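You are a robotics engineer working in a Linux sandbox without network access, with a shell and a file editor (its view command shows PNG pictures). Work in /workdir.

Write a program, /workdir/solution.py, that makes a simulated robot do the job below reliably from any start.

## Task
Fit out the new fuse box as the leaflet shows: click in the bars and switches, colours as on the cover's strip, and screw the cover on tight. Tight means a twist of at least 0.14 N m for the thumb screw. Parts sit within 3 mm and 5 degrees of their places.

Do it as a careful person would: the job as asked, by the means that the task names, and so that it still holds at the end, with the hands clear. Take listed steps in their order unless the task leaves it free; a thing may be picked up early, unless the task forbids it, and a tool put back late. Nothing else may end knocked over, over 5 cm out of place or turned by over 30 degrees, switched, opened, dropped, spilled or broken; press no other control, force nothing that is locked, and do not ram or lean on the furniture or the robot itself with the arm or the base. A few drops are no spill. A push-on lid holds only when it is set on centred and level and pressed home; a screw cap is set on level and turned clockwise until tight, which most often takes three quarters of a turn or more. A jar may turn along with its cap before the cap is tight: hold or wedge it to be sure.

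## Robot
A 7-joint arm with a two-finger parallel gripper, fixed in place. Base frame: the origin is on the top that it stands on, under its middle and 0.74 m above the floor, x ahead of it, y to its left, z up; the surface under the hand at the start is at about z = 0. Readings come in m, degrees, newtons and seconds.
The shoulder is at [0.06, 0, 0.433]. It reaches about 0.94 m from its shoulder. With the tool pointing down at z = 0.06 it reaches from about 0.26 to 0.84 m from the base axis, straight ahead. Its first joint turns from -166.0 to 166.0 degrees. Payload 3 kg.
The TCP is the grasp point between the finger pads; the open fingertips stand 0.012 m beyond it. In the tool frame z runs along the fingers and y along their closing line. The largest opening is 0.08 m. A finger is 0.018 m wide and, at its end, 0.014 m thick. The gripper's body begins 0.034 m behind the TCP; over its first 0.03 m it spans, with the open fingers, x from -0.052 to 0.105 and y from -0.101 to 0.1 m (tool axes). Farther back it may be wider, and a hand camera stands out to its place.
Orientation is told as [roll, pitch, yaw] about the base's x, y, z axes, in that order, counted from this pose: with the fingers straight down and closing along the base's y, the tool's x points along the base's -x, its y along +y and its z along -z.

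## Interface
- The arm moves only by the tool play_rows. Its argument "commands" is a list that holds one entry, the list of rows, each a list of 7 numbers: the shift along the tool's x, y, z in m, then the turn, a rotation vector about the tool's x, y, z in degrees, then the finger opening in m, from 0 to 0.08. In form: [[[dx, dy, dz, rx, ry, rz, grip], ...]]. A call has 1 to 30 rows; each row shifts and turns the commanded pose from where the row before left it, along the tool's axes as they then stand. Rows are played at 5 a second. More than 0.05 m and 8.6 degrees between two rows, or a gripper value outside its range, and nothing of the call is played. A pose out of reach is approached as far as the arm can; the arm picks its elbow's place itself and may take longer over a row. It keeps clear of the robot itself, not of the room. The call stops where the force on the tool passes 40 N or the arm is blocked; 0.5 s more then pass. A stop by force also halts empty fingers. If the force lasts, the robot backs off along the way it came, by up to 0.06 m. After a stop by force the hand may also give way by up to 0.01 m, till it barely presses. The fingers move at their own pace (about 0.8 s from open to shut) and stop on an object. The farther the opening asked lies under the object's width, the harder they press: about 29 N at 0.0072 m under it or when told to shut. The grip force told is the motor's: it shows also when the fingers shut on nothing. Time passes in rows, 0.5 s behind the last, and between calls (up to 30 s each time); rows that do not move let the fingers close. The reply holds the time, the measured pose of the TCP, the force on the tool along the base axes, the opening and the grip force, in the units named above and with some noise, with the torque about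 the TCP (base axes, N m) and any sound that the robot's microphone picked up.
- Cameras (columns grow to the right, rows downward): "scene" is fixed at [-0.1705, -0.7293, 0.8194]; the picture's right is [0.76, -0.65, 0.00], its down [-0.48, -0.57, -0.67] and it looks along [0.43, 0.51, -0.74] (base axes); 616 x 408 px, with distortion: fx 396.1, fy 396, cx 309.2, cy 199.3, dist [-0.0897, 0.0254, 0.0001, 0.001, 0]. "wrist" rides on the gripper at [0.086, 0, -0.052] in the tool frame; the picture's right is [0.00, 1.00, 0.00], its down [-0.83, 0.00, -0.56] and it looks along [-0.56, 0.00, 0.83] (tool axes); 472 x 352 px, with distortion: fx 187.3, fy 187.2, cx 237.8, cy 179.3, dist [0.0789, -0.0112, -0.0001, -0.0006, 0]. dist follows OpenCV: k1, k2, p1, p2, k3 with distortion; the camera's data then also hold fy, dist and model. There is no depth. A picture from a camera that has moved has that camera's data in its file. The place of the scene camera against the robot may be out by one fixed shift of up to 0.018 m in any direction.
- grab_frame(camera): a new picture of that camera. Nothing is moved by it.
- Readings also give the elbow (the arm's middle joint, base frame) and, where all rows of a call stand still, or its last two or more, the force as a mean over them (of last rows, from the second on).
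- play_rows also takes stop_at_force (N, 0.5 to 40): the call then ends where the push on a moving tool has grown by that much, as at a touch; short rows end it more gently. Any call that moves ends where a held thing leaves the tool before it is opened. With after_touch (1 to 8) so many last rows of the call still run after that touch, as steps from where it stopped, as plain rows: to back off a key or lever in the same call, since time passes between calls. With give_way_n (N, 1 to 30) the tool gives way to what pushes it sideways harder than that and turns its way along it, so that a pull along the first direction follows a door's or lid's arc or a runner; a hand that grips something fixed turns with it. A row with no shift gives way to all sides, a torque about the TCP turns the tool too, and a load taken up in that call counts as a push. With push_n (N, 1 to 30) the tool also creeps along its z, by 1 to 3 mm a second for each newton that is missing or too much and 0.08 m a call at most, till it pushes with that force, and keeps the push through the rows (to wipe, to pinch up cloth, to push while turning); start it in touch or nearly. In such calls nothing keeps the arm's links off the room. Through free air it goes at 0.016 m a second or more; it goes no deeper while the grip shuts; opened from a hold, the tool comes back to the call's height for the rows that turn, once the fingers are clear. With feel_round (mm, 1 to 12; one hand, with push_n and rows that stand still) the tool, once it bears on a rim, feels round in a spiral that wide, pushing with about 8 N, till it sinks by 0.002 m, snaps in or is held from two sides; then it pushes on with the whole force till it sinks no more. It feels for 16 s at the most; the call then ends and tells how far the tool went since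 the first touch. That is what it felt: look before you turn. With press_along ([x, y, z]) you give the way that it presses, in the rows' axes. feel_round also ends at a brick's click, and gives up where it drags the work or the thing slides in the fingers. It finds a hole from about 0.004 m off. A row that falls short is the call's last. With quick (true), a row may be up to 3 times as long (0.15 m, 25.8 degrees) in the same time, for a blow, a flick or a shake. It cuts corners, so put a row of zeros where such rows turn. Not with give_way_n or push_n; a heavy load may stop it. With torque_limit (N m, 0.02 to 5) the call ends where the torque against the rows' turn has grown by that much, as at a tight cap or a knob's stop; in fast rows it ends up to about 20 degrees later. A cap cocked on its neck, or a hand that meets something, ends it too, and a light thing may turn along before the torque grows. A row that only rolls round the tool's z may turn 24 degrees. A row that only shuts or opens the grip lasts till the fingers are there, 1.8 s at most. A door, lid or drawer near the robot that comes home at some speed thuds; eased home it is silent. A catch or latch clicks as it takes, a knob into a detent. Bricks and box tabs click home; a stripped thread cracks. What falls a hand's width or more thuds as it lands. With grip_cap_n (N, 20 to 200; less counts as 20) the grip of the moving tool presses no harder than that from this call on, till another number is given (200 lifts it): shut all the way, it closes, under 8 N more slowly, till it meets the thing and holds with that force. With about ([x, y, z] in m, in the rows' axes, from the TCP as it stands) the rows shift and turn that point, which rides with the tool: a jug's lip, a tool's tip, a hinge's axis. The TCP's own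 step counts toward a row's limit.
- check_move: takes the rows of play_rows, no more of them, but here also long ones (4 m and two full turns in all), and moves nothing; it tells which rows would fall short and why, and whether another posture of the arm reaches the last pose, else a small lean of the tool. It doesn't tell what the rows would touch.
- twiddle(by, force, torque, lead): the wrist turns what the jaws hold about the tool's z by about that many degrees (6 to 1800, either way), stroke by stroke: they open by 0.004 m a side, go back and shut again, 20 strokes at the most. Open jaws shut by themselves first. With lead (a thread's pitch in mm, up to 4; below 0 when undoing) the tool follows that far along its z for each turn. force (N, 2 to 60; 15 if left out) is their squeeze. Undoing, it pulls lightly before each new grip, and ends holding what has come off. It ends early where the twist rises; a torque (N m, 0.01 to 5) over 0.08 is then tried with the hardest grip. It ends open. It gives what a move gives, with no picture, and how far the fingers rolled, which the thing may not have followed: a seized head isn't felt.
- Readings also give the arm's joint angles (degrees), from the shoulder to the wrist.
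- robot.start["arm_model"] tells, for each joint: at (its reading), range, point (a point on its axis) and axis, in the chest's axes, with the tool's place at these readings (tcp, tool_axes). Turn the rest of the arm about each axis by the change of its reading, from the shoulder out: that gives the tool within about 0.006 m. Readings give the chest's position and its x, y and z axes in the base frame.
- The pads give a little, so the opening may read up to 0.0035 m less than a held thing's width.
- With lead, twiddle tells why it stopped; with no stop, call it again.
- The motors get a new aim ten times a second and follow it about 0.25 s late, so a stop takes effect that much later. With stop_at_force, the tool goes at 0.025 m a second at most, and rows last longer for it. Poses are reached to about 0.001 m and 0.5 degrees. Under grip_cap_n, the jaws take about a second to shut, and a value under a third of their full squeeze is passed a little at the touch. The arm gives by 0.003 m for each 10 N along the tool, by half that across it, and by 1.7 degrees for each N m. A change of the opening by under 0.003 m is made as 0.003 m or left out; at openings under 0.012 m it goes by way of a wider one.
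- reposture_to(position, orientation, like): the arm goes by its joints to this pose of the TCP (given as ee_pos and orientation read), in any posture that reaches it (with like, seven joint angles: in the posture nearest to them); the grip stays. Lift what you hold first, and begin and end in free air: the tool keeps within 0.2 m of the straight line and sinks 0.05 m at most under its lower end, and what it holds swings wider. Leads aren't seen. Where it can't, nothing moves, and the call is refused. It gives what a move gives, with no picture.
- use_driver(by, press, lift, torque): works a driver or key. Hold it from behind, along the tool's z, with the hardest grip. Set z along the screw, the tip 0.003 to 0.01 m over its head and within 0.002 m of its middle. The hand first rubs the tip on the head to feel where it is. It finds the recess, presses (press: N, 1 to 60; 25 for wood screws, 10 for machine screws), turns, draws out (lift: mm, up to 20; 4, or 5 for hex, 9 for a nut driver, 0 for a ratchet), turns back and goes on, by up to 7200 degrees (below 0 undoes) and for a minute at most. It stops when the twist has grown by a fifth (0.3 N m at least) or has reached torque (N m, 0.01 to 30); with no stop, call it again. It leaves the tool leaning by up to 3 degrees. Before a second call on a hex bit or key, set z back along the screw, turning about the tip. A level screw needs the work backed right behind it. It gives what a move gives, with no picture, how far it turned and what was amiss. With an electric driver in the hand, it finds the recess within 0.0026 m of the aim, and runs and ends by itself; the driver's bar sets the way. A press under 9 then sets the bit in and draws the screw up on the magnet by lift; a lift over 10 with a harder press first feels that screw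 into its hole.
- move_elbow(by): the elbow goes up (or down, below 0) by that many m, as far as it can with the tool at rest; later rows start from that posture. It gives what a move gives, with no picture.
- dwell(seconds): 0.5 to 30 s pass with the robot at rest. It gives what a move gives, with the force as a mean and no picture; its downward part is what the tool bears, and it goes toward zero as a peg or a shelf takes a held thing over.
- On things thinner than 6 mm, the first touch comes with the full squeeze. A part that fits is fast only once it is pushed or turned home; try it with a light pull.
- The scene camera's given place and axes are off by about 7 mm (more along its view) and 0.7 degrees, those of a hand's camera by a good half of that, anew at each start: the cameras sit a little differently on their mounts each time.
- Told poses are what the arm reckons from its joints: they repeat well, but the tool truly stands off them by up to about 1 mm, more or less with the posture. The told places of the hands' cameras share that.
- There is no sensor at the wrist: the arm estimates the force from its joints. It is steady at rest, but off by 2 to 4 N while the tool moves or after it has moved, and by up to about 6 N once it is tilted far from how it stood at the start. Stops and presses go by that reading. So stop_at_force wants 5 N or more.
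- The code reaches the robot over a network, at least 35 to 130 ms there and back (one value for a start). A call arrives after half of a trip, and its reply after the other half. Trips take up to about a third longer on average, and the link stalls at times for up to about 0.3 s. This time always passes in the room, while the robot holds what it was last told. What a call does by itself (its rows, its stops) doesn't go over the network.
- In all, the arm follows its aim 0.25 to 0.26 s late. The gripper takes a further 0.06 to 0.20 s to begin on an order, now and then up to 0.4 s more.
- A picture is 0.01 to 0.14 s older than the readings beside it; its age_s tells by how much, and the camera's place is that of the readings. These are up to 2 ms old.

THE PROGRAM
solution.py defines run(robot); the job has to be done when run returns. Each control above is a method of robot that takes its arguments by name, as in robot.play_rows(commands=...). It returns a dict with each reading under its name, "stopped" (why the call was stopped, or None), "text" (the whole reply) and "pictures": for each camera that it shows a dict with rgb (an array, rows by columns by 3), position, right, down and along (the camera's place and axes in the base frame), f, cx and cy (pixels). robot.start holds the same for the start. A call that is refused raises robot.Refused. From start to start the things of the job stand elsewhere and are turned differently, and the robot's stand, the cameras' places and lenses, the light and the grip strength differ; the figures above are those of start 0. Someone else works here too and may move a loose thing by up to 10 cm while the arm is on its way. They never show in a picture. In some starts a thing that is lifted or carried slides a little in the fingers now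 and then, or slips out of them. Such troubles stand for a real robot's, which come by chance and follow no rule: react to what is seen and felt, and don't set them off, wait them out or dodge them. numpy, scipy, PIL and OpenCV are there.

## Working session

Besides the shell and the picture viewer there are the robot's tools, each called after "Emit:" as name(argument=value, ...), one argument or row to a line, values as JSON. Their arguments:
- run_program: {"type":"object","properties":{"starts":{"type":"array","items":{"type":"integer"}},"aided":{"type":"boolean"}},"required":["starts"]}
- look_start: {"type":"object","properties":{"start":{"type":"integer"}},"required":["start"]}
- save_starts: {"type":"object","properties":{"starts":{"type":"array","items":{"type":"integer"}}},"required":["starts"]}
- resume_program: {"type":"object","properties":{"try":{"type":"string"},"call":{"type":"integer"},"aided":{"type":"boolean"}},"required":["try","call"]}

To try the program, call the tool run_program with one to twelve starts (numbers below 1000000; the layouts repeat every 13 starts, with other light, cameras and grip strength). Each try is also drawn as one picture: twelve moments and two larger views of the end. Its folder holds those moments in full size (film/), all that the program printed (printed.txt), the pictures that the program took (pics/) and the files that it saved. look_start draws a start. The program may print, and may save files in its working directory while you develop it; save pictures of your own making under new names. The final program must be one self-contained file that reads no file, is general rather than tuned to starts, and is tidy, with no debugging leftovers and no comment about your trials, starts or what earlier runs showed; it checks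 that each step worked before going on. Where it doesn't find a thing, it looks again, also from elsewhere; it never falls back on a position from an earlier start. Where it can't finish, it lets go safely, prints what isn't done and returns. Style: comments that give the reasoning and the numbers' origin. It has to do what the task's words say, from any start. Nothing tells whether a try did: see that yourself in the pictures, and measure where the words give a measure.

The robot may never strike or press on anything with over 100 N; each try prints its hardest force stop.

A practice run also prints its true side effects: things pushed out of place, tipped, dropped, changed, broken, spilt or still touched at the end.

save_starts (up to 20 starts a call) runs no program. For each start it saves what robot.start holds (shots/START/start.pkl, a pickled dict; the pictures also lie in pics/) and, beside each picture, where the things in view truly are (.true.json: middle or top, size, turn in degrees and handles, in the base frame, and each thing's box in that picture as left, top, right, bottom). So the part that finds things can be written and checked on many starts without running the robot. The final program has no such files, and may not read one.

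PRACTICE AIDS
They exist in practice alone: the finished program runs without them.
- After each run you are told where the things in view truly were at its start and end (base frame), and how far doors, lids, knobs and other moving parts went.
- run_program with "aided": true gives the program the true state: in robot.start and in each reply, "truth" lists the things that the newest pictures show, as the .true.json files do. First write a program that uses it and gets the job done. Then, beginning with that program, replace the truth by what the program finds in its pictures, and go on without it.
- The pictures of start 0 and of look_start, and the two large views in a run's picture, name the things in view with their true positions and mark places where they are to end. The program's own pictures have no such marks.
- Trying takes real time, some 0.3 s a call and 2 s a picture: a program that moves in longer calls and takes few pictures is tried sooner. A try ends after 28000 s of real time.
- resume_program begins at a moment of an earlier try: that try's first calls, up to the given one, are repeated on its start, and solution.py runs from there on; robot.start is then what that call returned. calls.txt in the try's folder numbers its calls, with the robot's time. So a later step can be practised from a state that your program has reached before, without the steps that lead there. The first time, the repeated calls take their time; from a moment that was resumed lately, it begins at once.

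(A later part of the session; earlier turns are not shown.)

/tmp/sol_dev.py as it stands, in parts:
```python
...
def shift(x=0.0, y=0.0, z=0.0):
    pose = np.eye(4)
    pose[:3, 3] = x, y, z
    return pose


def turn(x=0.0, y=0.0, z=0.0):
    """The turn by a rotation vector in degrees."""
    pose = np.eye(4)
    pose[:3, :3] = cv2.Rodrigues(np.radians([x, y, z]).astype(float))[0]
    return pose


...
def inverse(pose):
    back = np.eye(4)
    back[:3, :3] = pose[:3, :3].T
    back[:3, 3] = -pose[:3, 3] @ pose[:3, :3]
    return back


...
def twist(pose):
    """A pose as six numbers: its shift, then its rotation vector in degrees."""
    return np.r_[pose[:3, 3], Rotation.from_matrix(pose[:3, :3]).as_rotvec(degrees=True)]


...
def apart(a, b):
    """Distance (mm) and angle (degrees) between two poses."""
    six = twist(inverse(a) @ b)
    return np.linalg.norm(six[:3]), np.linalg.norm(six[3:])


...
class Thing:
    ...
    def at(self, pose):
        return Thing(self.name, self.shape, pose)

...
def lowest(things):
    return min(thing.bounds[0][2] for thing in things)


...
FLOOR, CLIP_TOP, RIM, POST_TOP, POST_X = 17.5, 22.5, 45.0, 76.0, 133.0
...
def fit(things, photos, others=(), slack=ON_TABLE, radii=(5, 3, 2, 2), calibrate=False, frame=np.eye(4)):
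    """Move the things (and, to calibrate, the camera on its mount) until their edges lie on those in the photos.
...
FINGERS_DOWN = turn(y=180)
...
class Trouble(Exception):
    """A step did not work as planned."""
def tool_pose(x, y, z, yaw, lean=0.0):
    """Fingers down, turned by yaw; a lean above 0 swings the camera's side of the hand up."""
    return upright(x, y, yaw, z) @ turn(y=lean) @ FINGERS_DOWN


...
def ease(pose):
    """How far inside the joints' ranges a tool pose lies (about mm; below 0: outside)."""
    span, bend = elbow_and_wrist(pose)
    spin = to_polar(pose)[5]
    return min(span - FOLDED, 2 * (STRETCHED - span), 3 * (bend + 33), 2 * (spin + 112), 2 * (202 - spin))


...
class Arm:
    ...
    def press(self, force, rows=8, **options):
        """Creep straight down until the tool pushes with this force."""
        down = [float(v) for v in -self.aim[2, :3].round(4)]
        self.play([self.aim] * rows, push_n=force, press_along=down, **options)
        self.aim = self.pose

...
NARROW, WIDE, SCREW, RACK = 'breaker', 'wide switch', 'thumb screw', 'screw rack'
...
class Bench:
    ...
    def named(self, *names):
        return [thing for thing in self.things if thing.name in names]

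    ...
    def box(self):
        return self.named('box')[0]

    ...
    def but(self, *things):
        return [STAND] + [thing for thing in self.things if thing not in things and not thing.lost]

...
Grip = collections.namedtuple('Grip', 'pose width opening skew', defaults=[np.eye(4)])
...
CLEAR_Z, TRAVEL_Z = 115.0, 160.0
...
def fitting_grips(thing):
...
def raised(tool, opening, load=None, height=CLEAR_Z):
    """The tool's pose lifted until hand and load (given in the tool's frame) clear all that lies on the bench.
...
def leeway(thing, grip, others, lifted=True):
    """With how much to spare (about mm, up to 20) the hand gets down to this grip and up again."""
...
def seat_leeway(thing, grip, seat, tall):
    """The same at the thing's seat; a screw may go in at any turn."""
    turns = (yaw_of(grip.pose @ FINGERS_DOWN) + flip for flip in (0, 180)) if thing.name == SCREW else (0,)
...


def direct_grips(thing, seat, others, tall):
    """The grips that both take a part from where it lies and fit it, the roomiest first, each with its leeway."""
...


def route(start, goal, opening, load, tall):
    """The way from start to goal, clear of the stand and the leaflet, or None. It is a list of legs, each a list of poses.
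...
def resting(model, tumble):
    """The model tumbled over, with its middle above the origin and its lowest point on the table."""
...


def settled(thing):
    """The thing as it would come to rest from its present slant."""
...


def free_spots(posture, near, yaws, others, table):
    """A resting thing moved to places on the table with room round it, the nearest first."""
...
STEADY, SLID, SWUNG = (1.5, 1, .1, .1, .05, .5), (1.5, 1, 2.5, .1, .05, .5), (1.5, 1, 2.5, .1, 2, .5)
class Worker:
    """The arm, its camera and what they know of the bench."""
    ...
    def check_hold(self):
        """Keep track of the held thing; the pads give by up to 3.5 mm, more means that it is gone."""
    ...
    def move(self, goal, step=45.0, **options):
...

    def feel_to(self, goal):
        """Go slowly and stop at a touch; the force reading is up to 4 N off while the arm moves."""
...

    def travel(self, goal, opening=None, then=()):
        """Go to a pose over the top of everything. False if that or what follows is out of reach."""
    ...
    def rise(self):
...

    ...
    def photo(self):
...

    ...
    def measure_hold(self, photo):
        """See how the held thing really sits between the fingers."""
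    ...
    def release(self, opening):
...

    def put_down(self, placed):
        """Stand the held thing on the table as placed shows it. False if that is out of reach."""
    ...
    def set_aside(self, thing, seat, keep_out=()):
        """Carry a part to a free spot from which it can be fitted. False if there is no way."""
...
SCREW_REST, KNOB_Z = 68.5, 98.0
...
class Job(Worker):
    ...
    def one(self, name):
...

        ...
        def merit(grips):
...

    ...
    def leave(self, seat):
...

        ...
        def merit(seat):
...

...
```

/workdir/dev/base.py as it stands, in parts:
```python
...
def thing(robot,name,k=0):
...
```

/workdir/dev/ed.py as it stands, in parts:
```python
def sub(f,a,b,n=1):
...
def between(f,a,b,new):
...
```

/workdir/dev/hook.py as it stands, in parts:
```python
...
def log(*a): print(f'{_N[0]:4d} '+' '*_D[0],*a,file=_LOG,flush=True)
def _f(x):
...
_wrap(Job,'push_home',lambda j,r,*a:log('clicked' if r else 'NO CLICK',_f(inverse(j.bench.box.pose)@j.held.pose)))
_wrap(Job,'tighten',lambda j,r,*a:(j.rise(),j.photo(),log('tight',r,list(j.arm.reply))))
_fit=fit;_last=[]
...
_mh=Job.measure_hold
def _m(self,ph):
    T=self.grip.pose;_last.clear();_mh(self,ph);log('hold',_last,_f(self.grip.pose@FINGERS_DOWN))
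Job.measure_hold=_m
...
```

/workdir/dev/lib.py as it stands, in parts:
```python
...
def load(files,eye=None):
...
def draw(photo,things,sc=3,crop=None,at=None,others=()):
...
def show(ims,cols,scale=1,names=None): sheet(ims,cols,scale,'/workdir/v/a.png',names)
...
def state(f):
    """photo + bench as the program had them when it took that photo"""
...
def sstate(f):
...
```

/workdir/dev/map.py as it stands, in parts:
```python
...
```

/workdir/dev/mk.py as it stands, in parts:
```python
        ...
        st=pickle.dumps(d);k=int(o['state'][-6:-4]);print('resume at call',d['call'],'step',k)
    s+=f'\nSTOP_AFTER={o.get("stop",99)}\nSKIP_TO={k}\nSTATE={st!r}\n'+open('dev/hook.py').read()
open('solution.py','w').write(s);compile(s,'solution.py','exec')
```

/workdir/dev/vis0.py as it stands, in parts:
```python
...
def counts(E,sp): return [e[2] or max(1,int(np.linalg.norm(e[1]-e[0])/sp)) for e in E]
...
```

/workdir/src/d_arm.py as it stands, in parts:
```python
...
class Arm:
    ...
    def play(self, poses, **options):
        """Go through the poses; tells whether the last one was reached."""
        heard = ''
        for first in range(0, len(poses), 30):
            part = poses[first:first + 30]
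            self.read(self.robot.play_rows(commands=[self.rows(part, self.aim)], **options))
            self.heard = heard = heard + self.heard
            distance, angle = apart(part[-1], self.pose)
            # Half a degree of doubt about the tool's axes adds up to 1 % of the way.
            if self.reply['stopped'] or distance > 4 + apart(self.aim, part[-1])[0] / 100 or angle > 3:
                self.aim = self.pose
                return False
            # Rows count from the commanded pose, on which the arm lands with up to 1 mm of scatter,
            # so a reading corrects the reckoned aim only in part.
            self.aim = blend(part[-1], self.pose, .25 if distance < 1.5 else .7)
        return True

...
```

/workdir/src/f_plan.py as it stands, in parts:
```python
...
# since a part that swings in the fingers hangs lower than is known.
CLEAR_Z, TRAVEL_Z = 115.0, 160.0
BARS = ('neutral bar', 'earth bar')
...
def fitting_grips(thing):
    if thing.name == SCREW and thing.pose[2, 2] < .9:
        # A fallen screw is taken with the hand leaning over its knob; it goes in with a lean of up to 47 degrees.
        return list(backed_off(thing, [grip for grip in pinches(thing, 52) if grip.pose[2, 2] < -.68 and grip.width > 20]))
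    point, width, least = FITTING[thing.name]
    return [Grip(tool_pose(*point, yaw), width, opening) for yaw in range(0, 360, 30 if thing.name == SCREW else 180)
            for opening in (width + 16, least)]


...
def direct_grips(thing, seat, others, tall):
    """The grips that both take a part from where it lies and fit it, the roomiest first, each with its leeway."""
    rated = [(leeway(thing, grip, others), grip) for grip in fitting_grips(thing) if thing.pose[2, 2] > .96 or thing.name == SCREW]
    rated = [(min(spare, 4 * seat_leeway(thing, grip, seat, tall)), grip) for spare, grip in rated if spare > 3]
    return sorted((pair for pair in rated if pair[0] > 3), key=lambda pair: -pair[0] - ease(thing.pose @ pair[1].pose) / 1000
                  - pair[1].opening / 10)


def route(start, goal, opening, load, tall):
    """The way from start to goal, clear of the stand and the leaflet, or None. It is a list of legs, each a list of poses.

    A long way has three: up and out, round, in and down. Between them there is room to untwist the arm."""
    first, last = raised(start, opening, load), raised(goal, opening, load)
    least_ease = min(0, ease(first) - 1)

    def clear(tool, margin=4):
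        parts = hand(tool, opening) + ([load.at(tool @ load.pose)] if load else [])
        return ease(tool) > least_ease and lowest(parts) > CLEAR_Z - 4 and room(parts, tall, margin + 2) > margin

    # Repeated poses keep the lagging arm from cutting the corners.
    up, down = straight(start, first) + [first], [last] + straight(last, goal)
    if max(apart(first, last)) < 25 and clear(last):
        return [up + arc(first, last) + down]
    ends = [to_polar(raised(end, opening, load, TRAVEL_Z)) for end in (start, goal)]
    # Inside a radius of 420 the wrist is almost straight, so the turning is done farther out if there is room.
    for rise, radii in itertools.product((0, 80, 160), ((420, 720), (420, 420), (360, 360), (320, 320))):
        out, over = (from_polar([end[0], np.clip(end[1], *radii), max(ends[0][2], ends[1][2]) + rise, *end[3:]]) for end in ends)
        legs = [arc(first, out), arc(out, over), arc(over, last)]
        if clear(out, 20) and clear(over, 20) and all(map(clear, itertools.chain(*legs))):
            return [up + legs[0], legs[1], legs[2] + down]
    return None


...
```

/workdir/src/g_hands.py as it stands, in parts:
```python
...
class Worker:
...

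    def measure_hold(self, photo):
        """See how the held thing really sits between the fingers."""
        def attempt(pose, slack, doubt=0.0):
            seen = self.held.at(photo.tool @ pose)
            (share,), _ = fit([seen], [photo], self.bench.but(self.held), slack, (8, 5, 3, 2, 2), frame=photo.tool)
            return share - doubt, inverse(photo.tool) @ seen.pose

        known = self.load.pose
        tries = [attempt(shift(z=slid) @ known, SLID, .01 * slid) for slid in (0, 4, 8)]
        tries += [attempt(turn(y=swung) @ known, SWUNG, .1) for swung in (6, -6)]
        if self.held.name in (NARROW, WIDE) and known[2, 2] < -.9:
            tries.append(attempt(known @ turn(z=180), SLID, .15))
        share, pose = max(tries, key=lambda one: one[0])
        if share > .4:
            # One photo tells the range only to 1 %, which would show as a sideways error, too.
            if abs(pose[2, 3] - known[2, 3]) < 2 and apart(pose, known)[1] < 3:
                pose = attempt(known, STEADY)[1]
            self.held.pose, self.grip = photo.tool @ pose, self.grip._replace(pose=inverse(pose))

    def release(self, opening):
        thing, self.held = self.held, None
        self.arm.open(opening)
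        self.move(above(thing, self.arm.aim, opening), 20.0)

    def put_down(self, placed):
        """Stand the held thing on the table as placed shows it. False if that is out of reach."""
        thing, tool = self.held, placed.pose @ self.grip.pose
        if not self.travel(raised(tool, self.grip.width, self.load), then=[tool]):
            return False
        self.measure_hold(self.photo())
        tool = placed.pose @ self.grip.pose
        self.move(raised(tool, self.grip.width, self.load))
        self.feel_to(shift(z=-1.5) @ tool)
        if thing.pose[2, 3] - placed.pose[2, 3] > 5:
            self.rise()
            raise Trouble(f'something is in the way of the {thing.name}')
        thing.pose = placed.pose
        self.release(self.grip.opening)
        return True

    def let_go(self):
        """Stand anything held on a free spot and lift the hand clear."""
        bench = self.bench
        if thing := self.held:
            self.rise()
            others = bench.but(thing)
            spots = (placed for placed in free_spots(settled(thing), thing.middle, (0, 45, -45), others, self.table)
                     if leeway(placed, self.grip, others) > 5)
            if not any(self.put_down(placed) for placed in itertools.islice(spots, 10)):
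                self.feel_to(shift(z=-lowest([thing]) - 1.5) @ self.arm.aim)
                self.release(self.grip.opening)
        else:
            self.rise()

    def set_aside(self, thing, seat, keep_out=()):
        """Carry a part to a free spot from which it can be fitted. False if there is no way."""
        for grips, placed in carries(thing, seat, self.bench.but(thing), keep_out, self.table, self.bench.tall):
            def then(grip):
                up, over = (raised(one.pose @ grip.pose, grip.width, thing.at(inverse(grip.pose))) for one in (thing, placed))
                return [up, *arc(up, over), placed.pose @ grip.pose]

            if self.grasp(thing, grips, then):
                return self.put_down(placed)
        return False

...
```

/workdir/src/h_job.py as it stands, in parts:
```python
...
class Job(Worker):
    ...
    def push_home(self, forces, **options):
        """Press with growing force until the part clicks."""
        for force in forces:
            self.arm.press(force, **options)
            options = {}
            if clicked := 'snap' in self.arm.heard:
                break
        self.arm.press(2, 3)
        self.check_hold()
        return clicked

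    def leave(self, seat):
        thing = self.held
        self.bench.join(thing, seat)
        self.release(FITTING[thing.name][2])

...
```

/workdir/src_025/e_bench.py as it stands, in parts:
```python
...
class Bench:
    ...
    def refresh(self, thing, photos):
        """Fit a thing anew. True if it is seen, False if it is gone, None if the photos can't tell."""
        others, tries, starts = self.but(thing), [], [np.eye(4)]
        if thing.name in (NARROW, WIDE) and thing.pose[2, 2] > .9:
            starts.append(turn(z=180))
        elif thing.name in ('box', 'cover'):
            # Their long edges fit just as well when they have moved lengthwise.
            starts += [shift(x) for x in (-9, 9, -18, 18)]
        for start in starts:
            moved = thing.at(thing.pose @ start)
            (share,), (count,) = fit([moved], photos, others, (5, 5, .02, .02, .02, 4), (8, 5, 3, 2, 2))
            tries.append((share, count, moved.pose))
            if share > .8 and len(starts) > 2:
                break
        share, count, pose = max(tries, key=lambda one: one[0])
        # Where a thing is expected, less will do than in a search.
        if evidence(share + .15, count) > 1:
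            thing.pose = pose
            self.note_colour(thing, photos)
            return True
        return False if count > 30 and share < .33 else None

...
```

```bash
cd /workdir/dev; for r in 26 28 35; do echo == $r; ./lg 025_start$r 400 | grep -B9 -A4 "NO CLICK" | grep -v "refresh box\|push_home" | sed -E 's/hold \[\(([0-9.]+), [0-9]+\).*\(([0-9.]+), [0-9]+\)\]/hold \1 \2/; s/ q \[.*//; s/orientation.*torque: \[[^]]*\]//' | cut -c1-215 | head -42; done
```

```text
== 26
 314 > {'saf': 9} [415.8 -24.8 50.9] F [2.6, 1.5, 0.2] w 11.3 
 315 hold 0.89 0.88 [0.2 0 23.8 0 0 -179.9]
 317 > {'push_n': 8, 'feel_round': 2} [415 -31.3 42.9] F [1.2, -0.1, 2.7] w 11.4 STOP it sank and bears again, or is held from two sides  | the tool went since the first touch: [-0.0001, 0.0019, -0.0029]
 318 > {'push_n': 18} [414.9 -31.2 42.8] F [-2.2, -0.5, 15.4] w 11.3 
 319 > {'push_n': 26} [414.9 -31.1 42.7] F [-4.0, -0.4, 25.5] w 11.3 
 320 > {'push_n': 30} [414.9 -31.1 42.6] F [-5.0, 0.4, 31.0] w 11.3 
 321 > {'push_n': 2} [414.9 -31.3 42.6] F [1.8, 0.9, 0.5] w 11.3 
 321 NO CLICK [57.9 59.5 18.7 -0.4 -0.2 0.9]
 321 bring [60 60 17.5 0 0 0 ] 0 8
 325 hold 0.78 0.74 [0.7 0.2 21.8 0 0 -179.9]
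 327 > {'saf': 9} [414.9 -25.7 47.4] F [2.1, 1.2, -1.3] w 11.3 
--
 347 > {'saf': 9} [424.9 94 51.7] F [2.1, 0.8, -0.4] w 11.3 
 348 hold 0.81 0.79 [0.3 -0.1 25.4 0 -0.2 -179.7]
 350 > {'push_n': 8, 'feel_round': 2} [422.9 80.3 46.2] F [6.6, -0.4, 6.8] w 11.3  | the tool went since the first touch: [-0.0016, -0.005, -0.0018]
 351 > {'push_n': 18} [422.9 80.6 46.2] F [6.5, -0.7, 18.0] w 11.3 
 352 > {'push_n': 26} [423 80.6 46.1] F [4.8, -1.0, 24.5] w 11.3 
 353 > {'push_n': 30} [423 80.6 46 ] F [3.8, -1.7, 30.6] w 11.3 
 354 > {'push_n': 2} [423 80.7 46 ] F [7.8, 0.5, 2.5] w 11.3 
 354 NO CLICK [-55 58.9 20.6 0.4 -0.1 1.3]
 354 bring [-60 60 17.5 0 0 0 ] 0 8
 354 untwist
 356 > repostu {'position': [0.46999059111465347, 0.09114666860317502, 0.4], '
 360 hold 0.74 0.64 [1.4 -0.3 25.6 -6.7 -0.2 -179.6]
--
 362 > {'saf': 9} [425.1 92 51.8] F [1.5, 0.9, 0.4] w 11.3 
 363 hold 0.79 0.8 [1.4 -0.3 25.6 -6.6 -0.2 -179.5]
 369 > {'push_n': 8, 'feel_round': 2} [423 74.6 45.5] F [2.5, 0.7, 4.8] w 11.3  | the tool went since the first touch: [-0.0007, 0.0015, -0.0023]
 370 > {'push_n': 18} [423.2 74.6 45.4] F [-0.5, 2.7, 18.2] w 11.3 
 371 > {'push_n': 26} [423.3 74.6 45.3] F [-2.8, 3.0, 25.7] w 11.3 
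 372 > {'push_n': 30} [423.3 74.6 45.1] F [-3.5, 2.2, 28.2] w 11.3 
 373 > {'push_n': 2} [423.1 74.3 45.1] F [3.6, 2.8, 2.6] w 11.3 
 373 NO CLICK [-60.9 59.7 19.5 0.2 0.2 0.3]
 373 bring [-60 60 17.5 0 0 0 ] 0 8
 377 hold 0.72 0.63 [2.5 -0.3 25.2 -15.9 -0.2 -178.9]
 379 > {'saf': 9} [424 91.7 49.3] F [1.3, 2.1, 0.6] w 11.3 
 380 hold 0.73 0.78 [2.5 -0.4 25.2 -15.8 -0.1 -178.6]
 386 > {'push_n': 8, 'feel_round': 2} [424.3 74.2 44.4] F [1.0, 4.2, 7.3] w 11.3  | the tool went since the first touch: [0.0014, 0.0005, -0.0027]
 387 > {'push_n': 18} [424.1 74.3 44.1] F [-1.8, 1.1, 19.9] w 11.3 
 388 > {'push_n': 26} [424.1 74.3 44 ] F [-2.5, 4.3, 25.1] w 11.3 
 389 > {'push_n': 30} [424 74.7 43.7] F [-2.6, 4.2, 26.8] w 11.3 
 390 > {'push_n': 2} [423.7 74.6 43.7] F [2.0, 1.7, 0.1] w 11.3 
== 28
 500 > {'saf': 9} [614.9 280 109.7] F [2.6, 0.3, -1.7] w 44.8 
 502 > {'saf': 9} [614.3 279.4 96.5] F [5.3, 5.5, -0.7] w 44.8 
 503 > {'push_n': 10} [614.4 279.5 93.4] F [2.3, 1.6, 9.4] w 44.8 
 504 > {'push_n': 18} [614.3 279.6 93.1] F [-0.6, -0.6, 16.9] w 44.8 
 505 > {'push_n': 26} [614.2 279.7 93 ] F [-3.4, -0.4, 25.0] w 44.8 
 506 > {'push_n': 30} [614.2 280.3 92.7] F [-5.4, -1.5, 29.6] w 44.8 
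 507 > {'push_n': 30} [614.1 280.4 92.5] F [-5.4, -1.6, 29.8] w 44.8 
 508 > {'push_n': 2} [614 279.9 92.7] F [4.0, 3.9, 1.1] w 44.8 
 508 NO CLICK [-101.3 -0.7 35 0.3 0.5 0.5]
 508 bring [-99 0 30.5 0 0 0 ] -2 23
 512 hold 0.84 0.84 [-2.5 0.4 57.5 -6.6 0.5 179.8]
 514 > {'saf': 9} [613.3 278.2 110.9] F [1.5, 1.4, -0.6] w 44.8 
== 35
 411 > {'saf': 9} [312.3 239.6 101.1] F [-0.9, 0.1, -2.8] w 44.7 
 413 > {'saf': 9} [312 235.9 98.6] F [-1.1, 0.2, -2.1] w 44.7 
 414 > {'push_n': 10} [311 236.4 90.6] F [-3.0, -2.5, 11.9] w 44.7 
 415 > {'push_n': 18} [311.3 236.8 90.3] F [-3.9, -0.9, 17.3] w 44.7 
 416 > {'push_n': 26} [311.3 237 90 ] F [-4.4, 0.5, 19.3] w 44.7 
 417 > {'push_n': 30} [311.3 237.3 89.6] F [-3.9, -0.2, 25.6] w 44.7 
 418 > {'push_n': 30} [311.3 237.3 88.9] F [-2.6, 2.8, 21.8] w 44.7 
 419 > {'push_n': 2} [311.5 236.4 89.1] F [-1.2, 0.6, -0.2] w 44.7 
 419 NO CLICK [-45.4 0.6 29.2 0.2 0 -0.1]
 419 bring [-45 0 30.5 0 0 0 ] -2 23
 419 untwist
 421 > repostu {'position': [0.3660296933318715, 0.28765574355329787, 0.4], '
 425 hold 0.75 0.76 [0.1 0.2 59.8 -0.3 -0.3 -179.7]
--
 461 > {'saf': 9} [310.5 241 97.1] F [-0.6, 0.3, -2.7] w 44.7 
 463 > {'saf': 9} [310.5 238.9 95.1] F [-1.6, 0.7, -1.3] w 44.7 
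 464 > {'push_n': 10} [311.1 238.3 88.8] F [0.1, -1.0, 7.7] w 44.7 
 465 > {'push_n': 18} [311.2 238.4 88.7] F [-2.9, -3.8, 18.3] w 44.7 
 466 > {'push_n': 26} [311.2 238.5 88.3] F [-5.1, -3.8, 22.9] w 44.7 
 467 > {'push_n': 30} [311.2 238.6 88.2] F [-3.9, -6.3, 31.5] w 44.7 
 468 > {'push_n': 30} [311.2 238.6 88 ] F [-4.0, -5.7, 27.5] w 44.7 
 469 > {'push_n': 2} [310.7 238.7 88 ] F [1.7, -0.4, 2.1] w 44.7 
 469 NO CLICK [-45.7 0.4 29.9 0.4 0.2 -0.3]
 469 bring [-45 0 30.5 0 0 0 ] -2 23
 473 hold 0.7 0.71 [-2.4 0.2 58.1 -0.3 0.1 -179.9]
 475 > {'saf': 9} [312.9 220.2 110.4] F [0.0, -0.1, -2.2] w 44.7 
--
 499 > {'saf': 9} [310.4 239.2 96.8] F [-0.8, 1.6, -1.7] w 44.7 
 501 > {'saf': 9} [310.2 237.2 95.3] F [-0.2, 0.2, -2.8] w 44.7 
 502 > {'push_n': 10} [310.8 237.4 88.9] F [-0.8, -3.2, 11.8] w 44.7 
 503 > {'push_n': 18} [311 237.8 88.8] F [0.5, 2.7, 8.9] w 44.7 
 504 > {'push_n': 26} [311.3 238.2 88.7] F [-2.6, -2.4, 23.9] w 44.7 
 505 > {'push_n': 30} [311.3 238.4 88.2] F [-1.7, -3.3, 28.7] w 44.7 
 506 > {'push_n': 30} [311.2 238.3 87.8] F [0.5, -3.2, 31.1] w 44.7 
 507 > {'push_n': 2} [311 236.9 87.9] F [-1.6, 2.2, 2.0] w 44.7 HEARD snap 
 507 NO CLICK [-62.9 0.2 29.9 0.2 0.1 -0.2]
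 507 bring [-63 0 30.5 0 0 0 ] -2 23
 510 > {} [311 239.7 164.6] F [-1.2, 0.3, -1.9] w 44.7 HEARD pop 
 511 hold 0.76 0.79 [-2.4 0.2 58.1 0 -0.2 -179.5]
--
 538 > {'saf': 9} [308.9 258.3 98 ] F [-1.3, -0.2, -2.6] w 44.7 
 540 > {'saf': 9} [309.4 255.3 95.8] F [0.1, -0.1, -2.1] w 44.7 
```

```bash
cd /workdir/dev; ./lg 025_start35 400 | awk '$1>=375 && $1<=560' | grep "refresh box\|click\|CLICK\|saf\|fit_sw\|HEARD\|TROUB" | sed -E 's/ q \[.*//; s/orientation.*torque: \[[^]]*\]//; s/\(([0-9.]+), [0-9]+\)/\1/g' | cut -c1-135 | head -90
```

```text
 376 > {'saf': 9} [126.5 -429.1 58.6] F [-0.5, 0.8, -0.1] w 60.6 
 381 refresh box True [0.81] moved [0.2 -0.1 0 0 0 -0.1]
 383 > {'saf': 9} [313.2 202.5 111.5] F [-1.0, -0.2, -1.0] w 44.7 
 384 refresh box True [0.67, 0.56, 0.54, 0.57, 0.61] moved [-0.1 -0.1 0 0 0 0.2]
 385 > {'saf': 9} [313.6 202.4 97.5] F [-0.4, 0.8, -1.7] w 44.7 
 387 > {'saf': 9} [313.7 200.4 95.9] F [-0.5, 1.3, -1.7] w 44.7 
 388 > {'push_n': 10} [313.6 200.6 90 ] F [-1.3, -0.9, 7.9] w 44.7 HEARD snap 
 389 clicked [-26.9 -0.3 31.2 -0.1 0 -0.1]
 392 fit_switch [yellow,1,-45.00]
 400 > {'saf': 9} [296.1 -344.4 59.7] F [-0.6, 0.4, -1.2] w 60.6 
 407 refresh box True [0.79, 0.62, 0.59, 0.74, 0.68] moved [-0.1 0.3 0 0 0 -0.1]
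 409 > {'saf': 9} [314.4 220.5 115.6] F [-1.4, 1.0, -1.9] w 44.7 
 410 refresh box True [0.65, 0.53, 0.55, 0.69, 0.62] moved [-19 -0.2 0 0 0 0 ]
 411 > {'saf': 9} [312.3 239.6 101.1] F [-0.9, 0.1, -2.8] w 44.7 
 413 > {'saf': 9} [312 235.9 98.6] F [-1.1, 0.2, -2.1] w 44.7 
 419 NO CLICK [-45.4 0.6 29.2 0.2 0 -0.1]
 425 refresh box True [0.7, 0.52, 0.56, 0.63, 0.82] moved [18.4 0.3 0 0 0 -0.1]
 429 refresh box True [0.84] moved [0.4 -0.3 0 0 0 0.1]
 433 refresh box True [0.83] moved [0.1 0.1 0 0 0 0 ]
 437 refresh box True [0.83] moved [0 0 0 0 0 -0.]
 437 TROUBLE the breaker does not get to its place
 444 > {'saf': 9} [311.5 368.4 58.4] F [-0.6, 0.9, -3.0] w 44.7 
 446 fit_switch [yellow,1,-45.00]
 450 refresh box True [0.8] moved [0.6 0.3 0 0 0 0 ]
 452 > {'saf': 9} [311.8 369.5 58 ] F [-1.7, 0.3, -1.5] w 60.6 
 457 refresh box True [0.8] moved [-0.4 -0.4 0 0 0 -0.1]
 459 > {'saf': 9} [312.1 221.7 111.2] F [-1.0, 1.3, -1.7] w 44.7 
 460 refresh box True [0.59, 0.49, 0.51, 0.64, 0.57] moved [-18.9 0 0 0 0 0.1]
 461 > {'saf': 9} [310.5 241 97.1] F [-0.6, 0.3, -2.7] w 44.7 
 463 > {'saf': 9} [310.5 238.9 95.1] F [-1.6, 0.7, -1.3] w 44.7 
 469 NO CLICK [-45.7 0.4 29.9 0.4 0.2 -0.3]
 473 refresh box True [0.69, 0.51, 0.55, 0.64, 0.82] moved [18.5 0.4 0 0 0 -0.1]
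 475 > {'saf': 9} [312.9 220.2 110.4] F [0.0, -0.1, -2.2] w 44.7 
 476 refresh box True [0.69, 0.5, 0.52, 0.65, 0.62] moved [-0.2 -0.3 0 0 0 0.1]
 477 > {'saf': 9} [312.7 220.6 97 ] F [-1.1, 0.2, -2.0] w 44.7 
 479 > {'saf': 9} [312.5 219 95.1] F [-1.5, -0.1, -2.4] w 44.7 
 480 > {'push_n': 10} [312.8 218.9 88.7] F [-0.2, -0.3, 4.9] w 44.7 HEARD snap 
 481 clicked [-45.3 0.4 30.4 0 -0.1 0 ]
 484 fit_switch [blue,1,-63.00]
 490 > {'saf': 9} [320.1 -513 58 ] F [-0.5, -0.8, -2.0] w 60.6 
 495 refresh box True [0.87] moved [0.3 -0.3 0 0 0 -0.1]
 497 > {'saf': 9} [309.3 238.4 111.2] F [-0.5, 0.7, -2.1] w 44.7 
 498 refresh box True [0.76, 0.52, 0.52, 0.67, 0.61] moved [0 0.3 0 0 0 0 ]
 499 > {'saf': 9} [310.4 239.2 96.8] F [-0.8, 1.6, -1.7] w 44.7 
 501 > {'saf': 9} [310.2 237.2 95.3] F [-0.2, 0.2, -2.8] w 44.7 
 507 > {'push_n': 2} [311 236.9 87.9] F [-1.6, 2.2, 2.0] w 44.7 HEARD snap 
 507 NO CLICK [-62.9 0.2 29.9 0.2 0.1 -0.2]
 510 > {} [311 239.7 164.6] F [-1.2, 0.3, -1.9] w 44.7 HEARD pop 
 511 refresh box True [0.86] moved [0 -0.2 0 0 0 0 ]
 513 > {'saf': 9} [310.5 238.5 110.6] F [-0.5, 1.5, -1.9] w 44.7 
 514 refresh box True [0.7, 0.52, 0.5, 0.62, 0.6] moved [-0.2 -0.1 0 0 0 0 ]
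 515 > {'saf': 9} [310.8 238.7 96.7] F [-0.6, 0.9, -2.8] w 44.7 
 517 > {'saf': 9} [311.1 236.9 94.5] F [-0.1, 0.6, -1.9] w 44.7 
 519 > {'push_n': 18} [311.2 237 87.6] F [-2.6, -4.0, 17.0] w 44.7 HEARD snap 
 520 clicked [-63.8 0.8 29.8 0.1 -0.1 -0.1]
 523 fit_switch [orange,1,-81.00]
 529 > {'saf': 9} [289.2 -447.9 57.9] F [-1.1, 0.0, -0.8] w 60.6 
 534 refresh box True [0.87] moved [-0.1 0.3 0 0 0 0 ]
 536 > {'saf': 9} [309.7 256.2 112 ] F [-0.6, 0.0, -3.4] w 44.7 
 537 refresh box True [0.76, 0.48, 0.47, 0.55, 0.53] moved [-0.3 0.1 0 0 0 0 ]
 538 > {'saf': 9} [308.9 258.3 98 ] F [-1.3, -0.2, -2.6] w 44.7 
 540 > {'saf': 9} [309.4 255.3 95.8] F [0.1, -0.1, -2.1] w 44.7 
 546 NO CLICK [-81.8 0.2 30.3 -0.1 0.3 0 ]
 552 refresh box True [0.89] moved [0.6 0 0 0 0 0 ]
 554 > {'saf': 9} [309.4 254.7 111.2] F [-1.0, -0.9, -3.2] w 44.7 
 555 refresh box True [0.76, 0.46, 0.47, 0.55, 0.51] moved [-0.1 -0.1 0 0 0 0 ]
 556 > {'saf': 9} [309.3 255.4 97.8] F [0.6, 1.7, -2.2] w 44.7 
 558 > {'saf': 9} [309.2 253.9 96.1] F [-1.1, 0.6, -2.8] w 44.7 
 560 > {'push_n': 18} [309.6 253.7 88 ] F [-3.9, -2.5, 18.0] w 44.7 HEARD snap 
```

```bash
cd /workdir/dev; ./lg 025_start26 400 | awk '$1>=270 && $1<=400' | grep "refresh box\|click\|CLICK\|fit_bar\|found box\|TROUB\|merit" | sed -E 's/ q \[.*//; s/orientation.*torque: \[[^]]*\]//' | cut -c1-165 | head -60; cat ov.py
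```

```text
 272 refresh box True [(0.88, 286)] moved [-1 0.1 0 0 0 0 ]
 282 found box@[291.3 -12.9 0 0 0 -91.3]
 282 merit -51 box@[291.3 -12.9 0 0 0 -91.3]
 287 refresh box True [(0.85, 299)] moved [-1 -0.9 0 0 0 0 ]
 299 found box@[360.9 39.8 0 0 0 -94.7]
 299 merit 13 box@[360.9 39.8 0 0 0 -94.7]
 300 merit 13 box@[360.9 39.8 0 0 0 -94.7]
 301 fit_bar neutral bar
 305 refresh box True [(0.97, 90)] moved [0.1 0.4 0 0 0 0 ]
 312 refresh box True [(0.92, 342)] moved [-0.6 -0.5 0 0 0 0.1]
 315 refresh box True [(0.76, 58), (0.54, 97), (0.78, 55), (0.31, 132), (0.66, 68)] moved [8.9 0.2 0 0 0 -0.1]
 321 NO CLICK [57.9 59.5 18.7 -0.4 -0.2 0.9]
 325 refresh box True [(0.57, 344), (0.92, 323)] moved [-8.5 -0.7 0 0 0 -0.1]
 328 refresh box True [(0.9, 59)] moved [-0.1 0.1 0 0 0 -0.1]
 331 clicked [59.1 59.5 17.4 -0.1 1.4 -0.4]
 334 fit_bar earth bar
 338 refresh box None [(0.0, 0), (0.0, 0), (0.0, 0), (0.0, 0), (0.0, 0)] moved [0 0 0 0 0 0.]
 345 refresh box True [(0.9, 355)] moved [0.2 -0.1 0 0 0 0 ]
 348 refresh box True [(0.7, 79), (0.6, 83), (0.74, 68), (0.49, 106), (0.64, 75)] moved [8.8 0.3 0 0 0 0 ]
 354 NO CLICK [-55 58.9 20.6 0.4 -0.1 1.3]
 360 refresh box True [(0.71, 357), (0.91, 344)] moved [-8.8 -0.5 0 0 0 0 ]
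 363 refresh box True [(0.67, 75), (0.66, 86), (0.73, 59), (0.46, 112), (0.73, 71)] moved [19.9 0.4 0 0 0 0.1]
 373 NO CLICK [-60.9 59.7 19.5 0.2 0.2 0.3]
 377 refresh box True [(0.63, 348), (0.74, 349), (0.58, 342), (0.92, 349)] moved [-19.7 -0.5 0 0 0 0 ]
 380 refresh box True [(0.65, 81), (0.72, 89), (0.74, 65), (0.5, 100), (0.75, 65)] moved [18.2 0.5 0 0 0 0.1]
 390 NO CLICK [-60.7 60.5 18.4 -0.1 -0.1 -1.2]
 390 TROUBLE the earth bar does not click in
 399 fit_bar earth bar
"""ov.py RUN call call ... : overlays of the program's belief on its photos"""
from lib import *
run=glob.glob(f'/workdir/runs/{sys.argv[1]}*')[0];ims=[];nm=[]
for c in sys.argv[2:]:
    raw=c.endswith('r');c=int(c.rstrip('r'))
    f=min(glob.glob(run+'/p0*.pkl')+glob.glob(run+'/p1*.pkl'),key=lambda f:abs(int(f[-8:-4])-c));ph,b=state(f)
    th=[t for t in b.things if not t.lost and t.name!='leaflet' and ph.inside(ph.project(carry(t.pose,t.shape.points[::20]))).any()]
    ims.append(draw(ph,[] if raw else th,sc=2 if len(sys.argv)<5 else 1.4));nm.append(f[-8:-4])
show(ims,2,1,nm)
```

```bash
cd /workdir/dev; cat > e_.py <<'E'
from ed import *
between('e','        others, tries, starts = self.but(thing)','        # Where a thing is expected','''        def attempt(start):
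            moved = thing.at(thing.pose @ start)
            (share,), (count,) = fit([moved], photos, self.but(thing), (5, 5, .02, .02, .02, 4), (8, 5, 3, 2, 2))
            return share, count, moved.pose

        share, count, pose = first = attempt(np.eye(4))
        if thing.name in (NARROW, WIDE) and thing.pose[2, 2] > .9:
            share, count, pose = max(first, attempt(turn(z=180)), key=lambda one: one[0])
        elif thing.name in ('box', 'cover') and share < .8:
            # Their long edges fit nearly as well when they have moved lengthwise, so only a clear gain counts.
            others = (attempt(shift(x)) for x in (-9, 9, -18, 18))
            share, count, pose = next((one for one in others if one[0] > max(.8, share + .12)), first)
''')
between('h','        for force in forces:','    def leave(','''        heard = ''
        for force in forces:
            self.arm.press(force, **options)
            options, heard = {}, self.arm.heard
            if 'snap' in heard:
                break
        # The arm bends a little under the load, so a part may slip home only as that ends.
        self.arm.press(2, 3)
        self.check_hold()
        return 'snap' in heard + self.arm.heard

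''')
sub('f','CLEAR_Z, TRAVEL_Z = 115.0, 160.0','CLEAR_Z, TRAVEL_Z = 115.0, 135.0')
sub('f','''    return [Grip(tool_pose(*point, yaw), width, opening) for yaw in range(0, 360, 30 if thing.name == SCREW else 180)
            for opening in (width + 16, least)]''','''    ways = itertools.product(range(0, 360, 30), (0, 20, -20)) if thing.name == SCREW else ((0, 0), (180, 0))
    return [Grip(tool_pose(*point, *way), width, opening) for way in ways for opening in (width + 16, least)]''')
between('f','    rated = [(leeway(thing, grip, others), grip) for grip in fitting_grips(thing) if','def route(','''    def merit(spare, grip):
        tool = thing.pose @ grip.pose
        return spare + grip.opening / 10 - 100 * (1 + tool[2, 2]) + ease(tool) / 1000

    rated = [(leeway(thing, grip, others), grip) for grip in fitting_grips(thing) if thing.pose[2, 2] > .96 or thing.name == SCREW]
    rated = [(min(spare, 4 * seat_leeway(thing, grip, seat, tall)), grip) for spare, grip in rated if spare > 3]
    return sorted((pair for pair in rated if pair[0] > 3), key=lambda pair: -merit(*pair))


''')
between('g','    def measure_hold(','    def release(','''    def measure_hold(self, photo):
        """See how the held thing really sits between the fingers. False if the photo doesn't tell."""
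        def attempt(pose, slack, doubt=0.0):
            seen = self.held.at(photo.tool @ pose)
            (share,), _ = fit([seen], [photo], self.bench.but(self.held), slack, (8, 5, 3, 2, 2), frame=photo.tool)
            return share - doubt, inverse(photo.tool) @ seen.pose

        known = self.load.pose
        tries = [attempt(shift(z=slid) @ known, SLID, .01 * slid) for slid in (0, 4, 8)]
        tries += [attempt(turn(y=swung) @ known, SWUNG, .1) for swung in (6, -6)]
        if self.held.name in (NARROW, WIDE) and known[2, 2] < -.9:
            tries.append(attempt(known @ turn(z=180), SLID, .15))
        if max(share for share, _ in tries) < .6:
            tries += [attempt(turn(y=swung) @ shift(z=slid) @ known, SWUNG, .15) for swung in range(-54, 55, 12) for slid in (0, 8)]
        share, pose = max(tries, key=lambda one: one[0])
        if share > .45:
            # One photo tells the range only to 1 %, which would show as a sideways error, too.
            if abs(pose[2, 3] - known[2, 3]) < 2 and apart(pose, known)[1] < 3:
                pose = attempt(known, STEADY)[1]
            self.held.pose, self.grip = photo.tool @ pose, self.grip._replace(pose=inverse(pose))
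        return share > .45

''')
E
python e_.py; cat > t33.py <<'E'
from lib import *
def hold(run,c):
    f=glob.glob(f'/workdir/runs/{run}*/p{c:04d}.pkl')[0];ph,b=state(f)
    w=Worker.__new__(Worker);w.bench=b;w.held=b.held;w.grip=b.grip
    global fit
    t=time.time();g0=w.grip.pose;r=w.measure_hold(ph);print(c,r,twist(g0@FINGERS_DOWN).round(1),'->',twist(w.grip.pose@FINGERS_DOWN).round(1),round(time.time()-t,1))
    return draw(ph,[w.held],sc=2,crop=(460,400),at=ph.tool[:3,3])
if __name__=='__main__':
    show([hold('025_start37',c) for c in (301,415,466,484,490,502)],3)
E
OMP_NUM_THREADS=1 python t33.py;  sed -i 's/^show.*//' t32.py; OMP_NUM_THREADS=1 python - <<'E'
from lib import *
b,tb=sstate('/workdir/runs/025_start32/s17.pkl')
for s in b.named(SCREW):
    t=time.time();print([(round(sp),twist(s.pose@g.pose@FINGERS_DOWN)[3:].round()) for sp,g in direct_grips(s,b.box.pose@shift(-POST_X,0,SCREW_REST),b.but(s),b.tall)][:5],time.time()-t)
E
```

```text
301 True [-2.1 -0.2 57.7 -0.1 -0.1 -0.1] -> [-2.5  0.1 62.  -0.1 -0.1  0. ] 0.5
415 True [  -2.5   -0.    57.4    0.    -0.  -179.7] -> [  -2.9   -0.1   59.8    6.    -0.  -179.5] 0.5
466 True [ -2.3   0.4  57.6  -0.2   0.3 179.7] -> [ -2.1  -0.3  57.7  -0.2   0.2 179.8] 1.3
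484 True [ -2.   -0.4  57.6  -0.    0.6 180. ] -> [   1.6    0.1   64.4  -55.2   -0.4 -171.1] 2.2
490 True [ -2.   -0.4  57.6  -0.    0.6 180. ] -> [   1.6    0.1   64.4  -55.2   -0.3 -171. ] 2.3
502 True [ -2.   -0.4  57.6  -0.    0.6 180. ] -> [   1.2    0.1   64.3  -55.9   -0.3 -170.6] 2.3
[(13, array([-4., 20., 23.])), (13, array([ 1., 20., -7.])), (13, array([-4., 20., 23.])), (13, array([ 1., 20., -7.])), (5, array([  6.,  19., -36.]))] 0.28769350051879883
[(13, array([ 1., 20., -6.])), (13, array([ 1., 20., -6.])), (12, array([-4., 20., 24.])), (11, array([-4., 20., 24.]))] 0.2734208106994629
```

View /workdir/v/a.png

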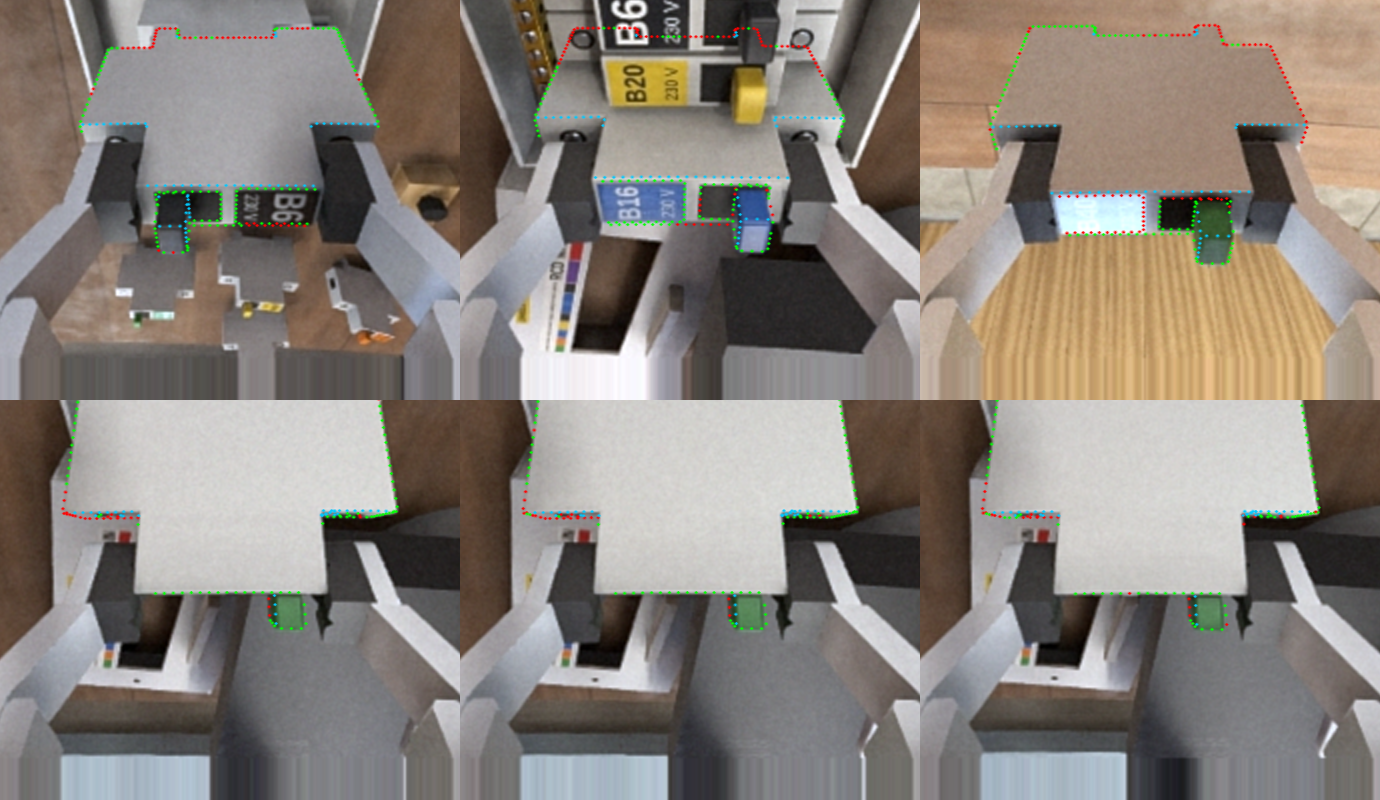

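```bash
cd /workdir/dev; cat > e_.py <<'E'
from ed import *
between('g','    def put_down(','    def set_aside(','''    def put_down(self, placed):
        """Stand the held thing on the table as placed shows it. False if that is out of reach."""
        thing, planned = self.held, placed.pose @ self.grip.pose
        if not self.travel(raised(planned, self.grip.width, self.load), then=[planned]):
            return False
        sure, tool = self.measure_hold(self.photo()), placed.pose @ self.grip.pose
        if apart(planned, tool)[1] > 12:
            raise Trouble(f'the {thing.name} has swung in the fingers')
        self.move(raised(tool, self.grip.width, self.load))
        self.feel_to(shift(z=-1.5) @ tool)
        if thing.pose[2, 3] - placed.pose[2, 3] > (6 if sure else 20):
            raise Trouble(f'something is in the way of the {thing.name}')
        thing.pose = placed.pose
        self.release(self.grip.opening)
        return True

    def let_go(self):
        """Lift the hand clear, and leave anything held on a free spot: at rest if possible, else as it hangs."""
        self.rise()
        if thing := self.held:
            others = self.bench.but(thing)
            for posture in settled(thing), resting(thing, thing.pose):
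                spots = (placed for placed in free_spots(posture, thing.middle, (0, 45, -45, 90, -90), others, self.table)
                         if leeway(placed, self.grip, others) > 5)
                if any(map(self.put_down, itertools.islice(spots, 0, 30, 5))):
                    return
            self.feel_to(shift(z=-lowest([thing]) - 1.5) @ self.arm.aim)
            self.release(self.grip.opening)

''')
sub('dev/hook.py',"log('tight',r,list(j.arm.reply))","log('tight',r,j.arm.reply['joint angles'])")
sub('dev/hook.py',"_mh(self,ph);log('hold',_last,_f(self.grip.pose@FINGERS_DOWN))","r=_mh(self,ph);log('hold',r,[s for s,_ in _last][:8],_f(self.grip.pose@FINGERS_DOWN));return r")
E
python e_.py; python mk.py
```

```text
(no output)
```

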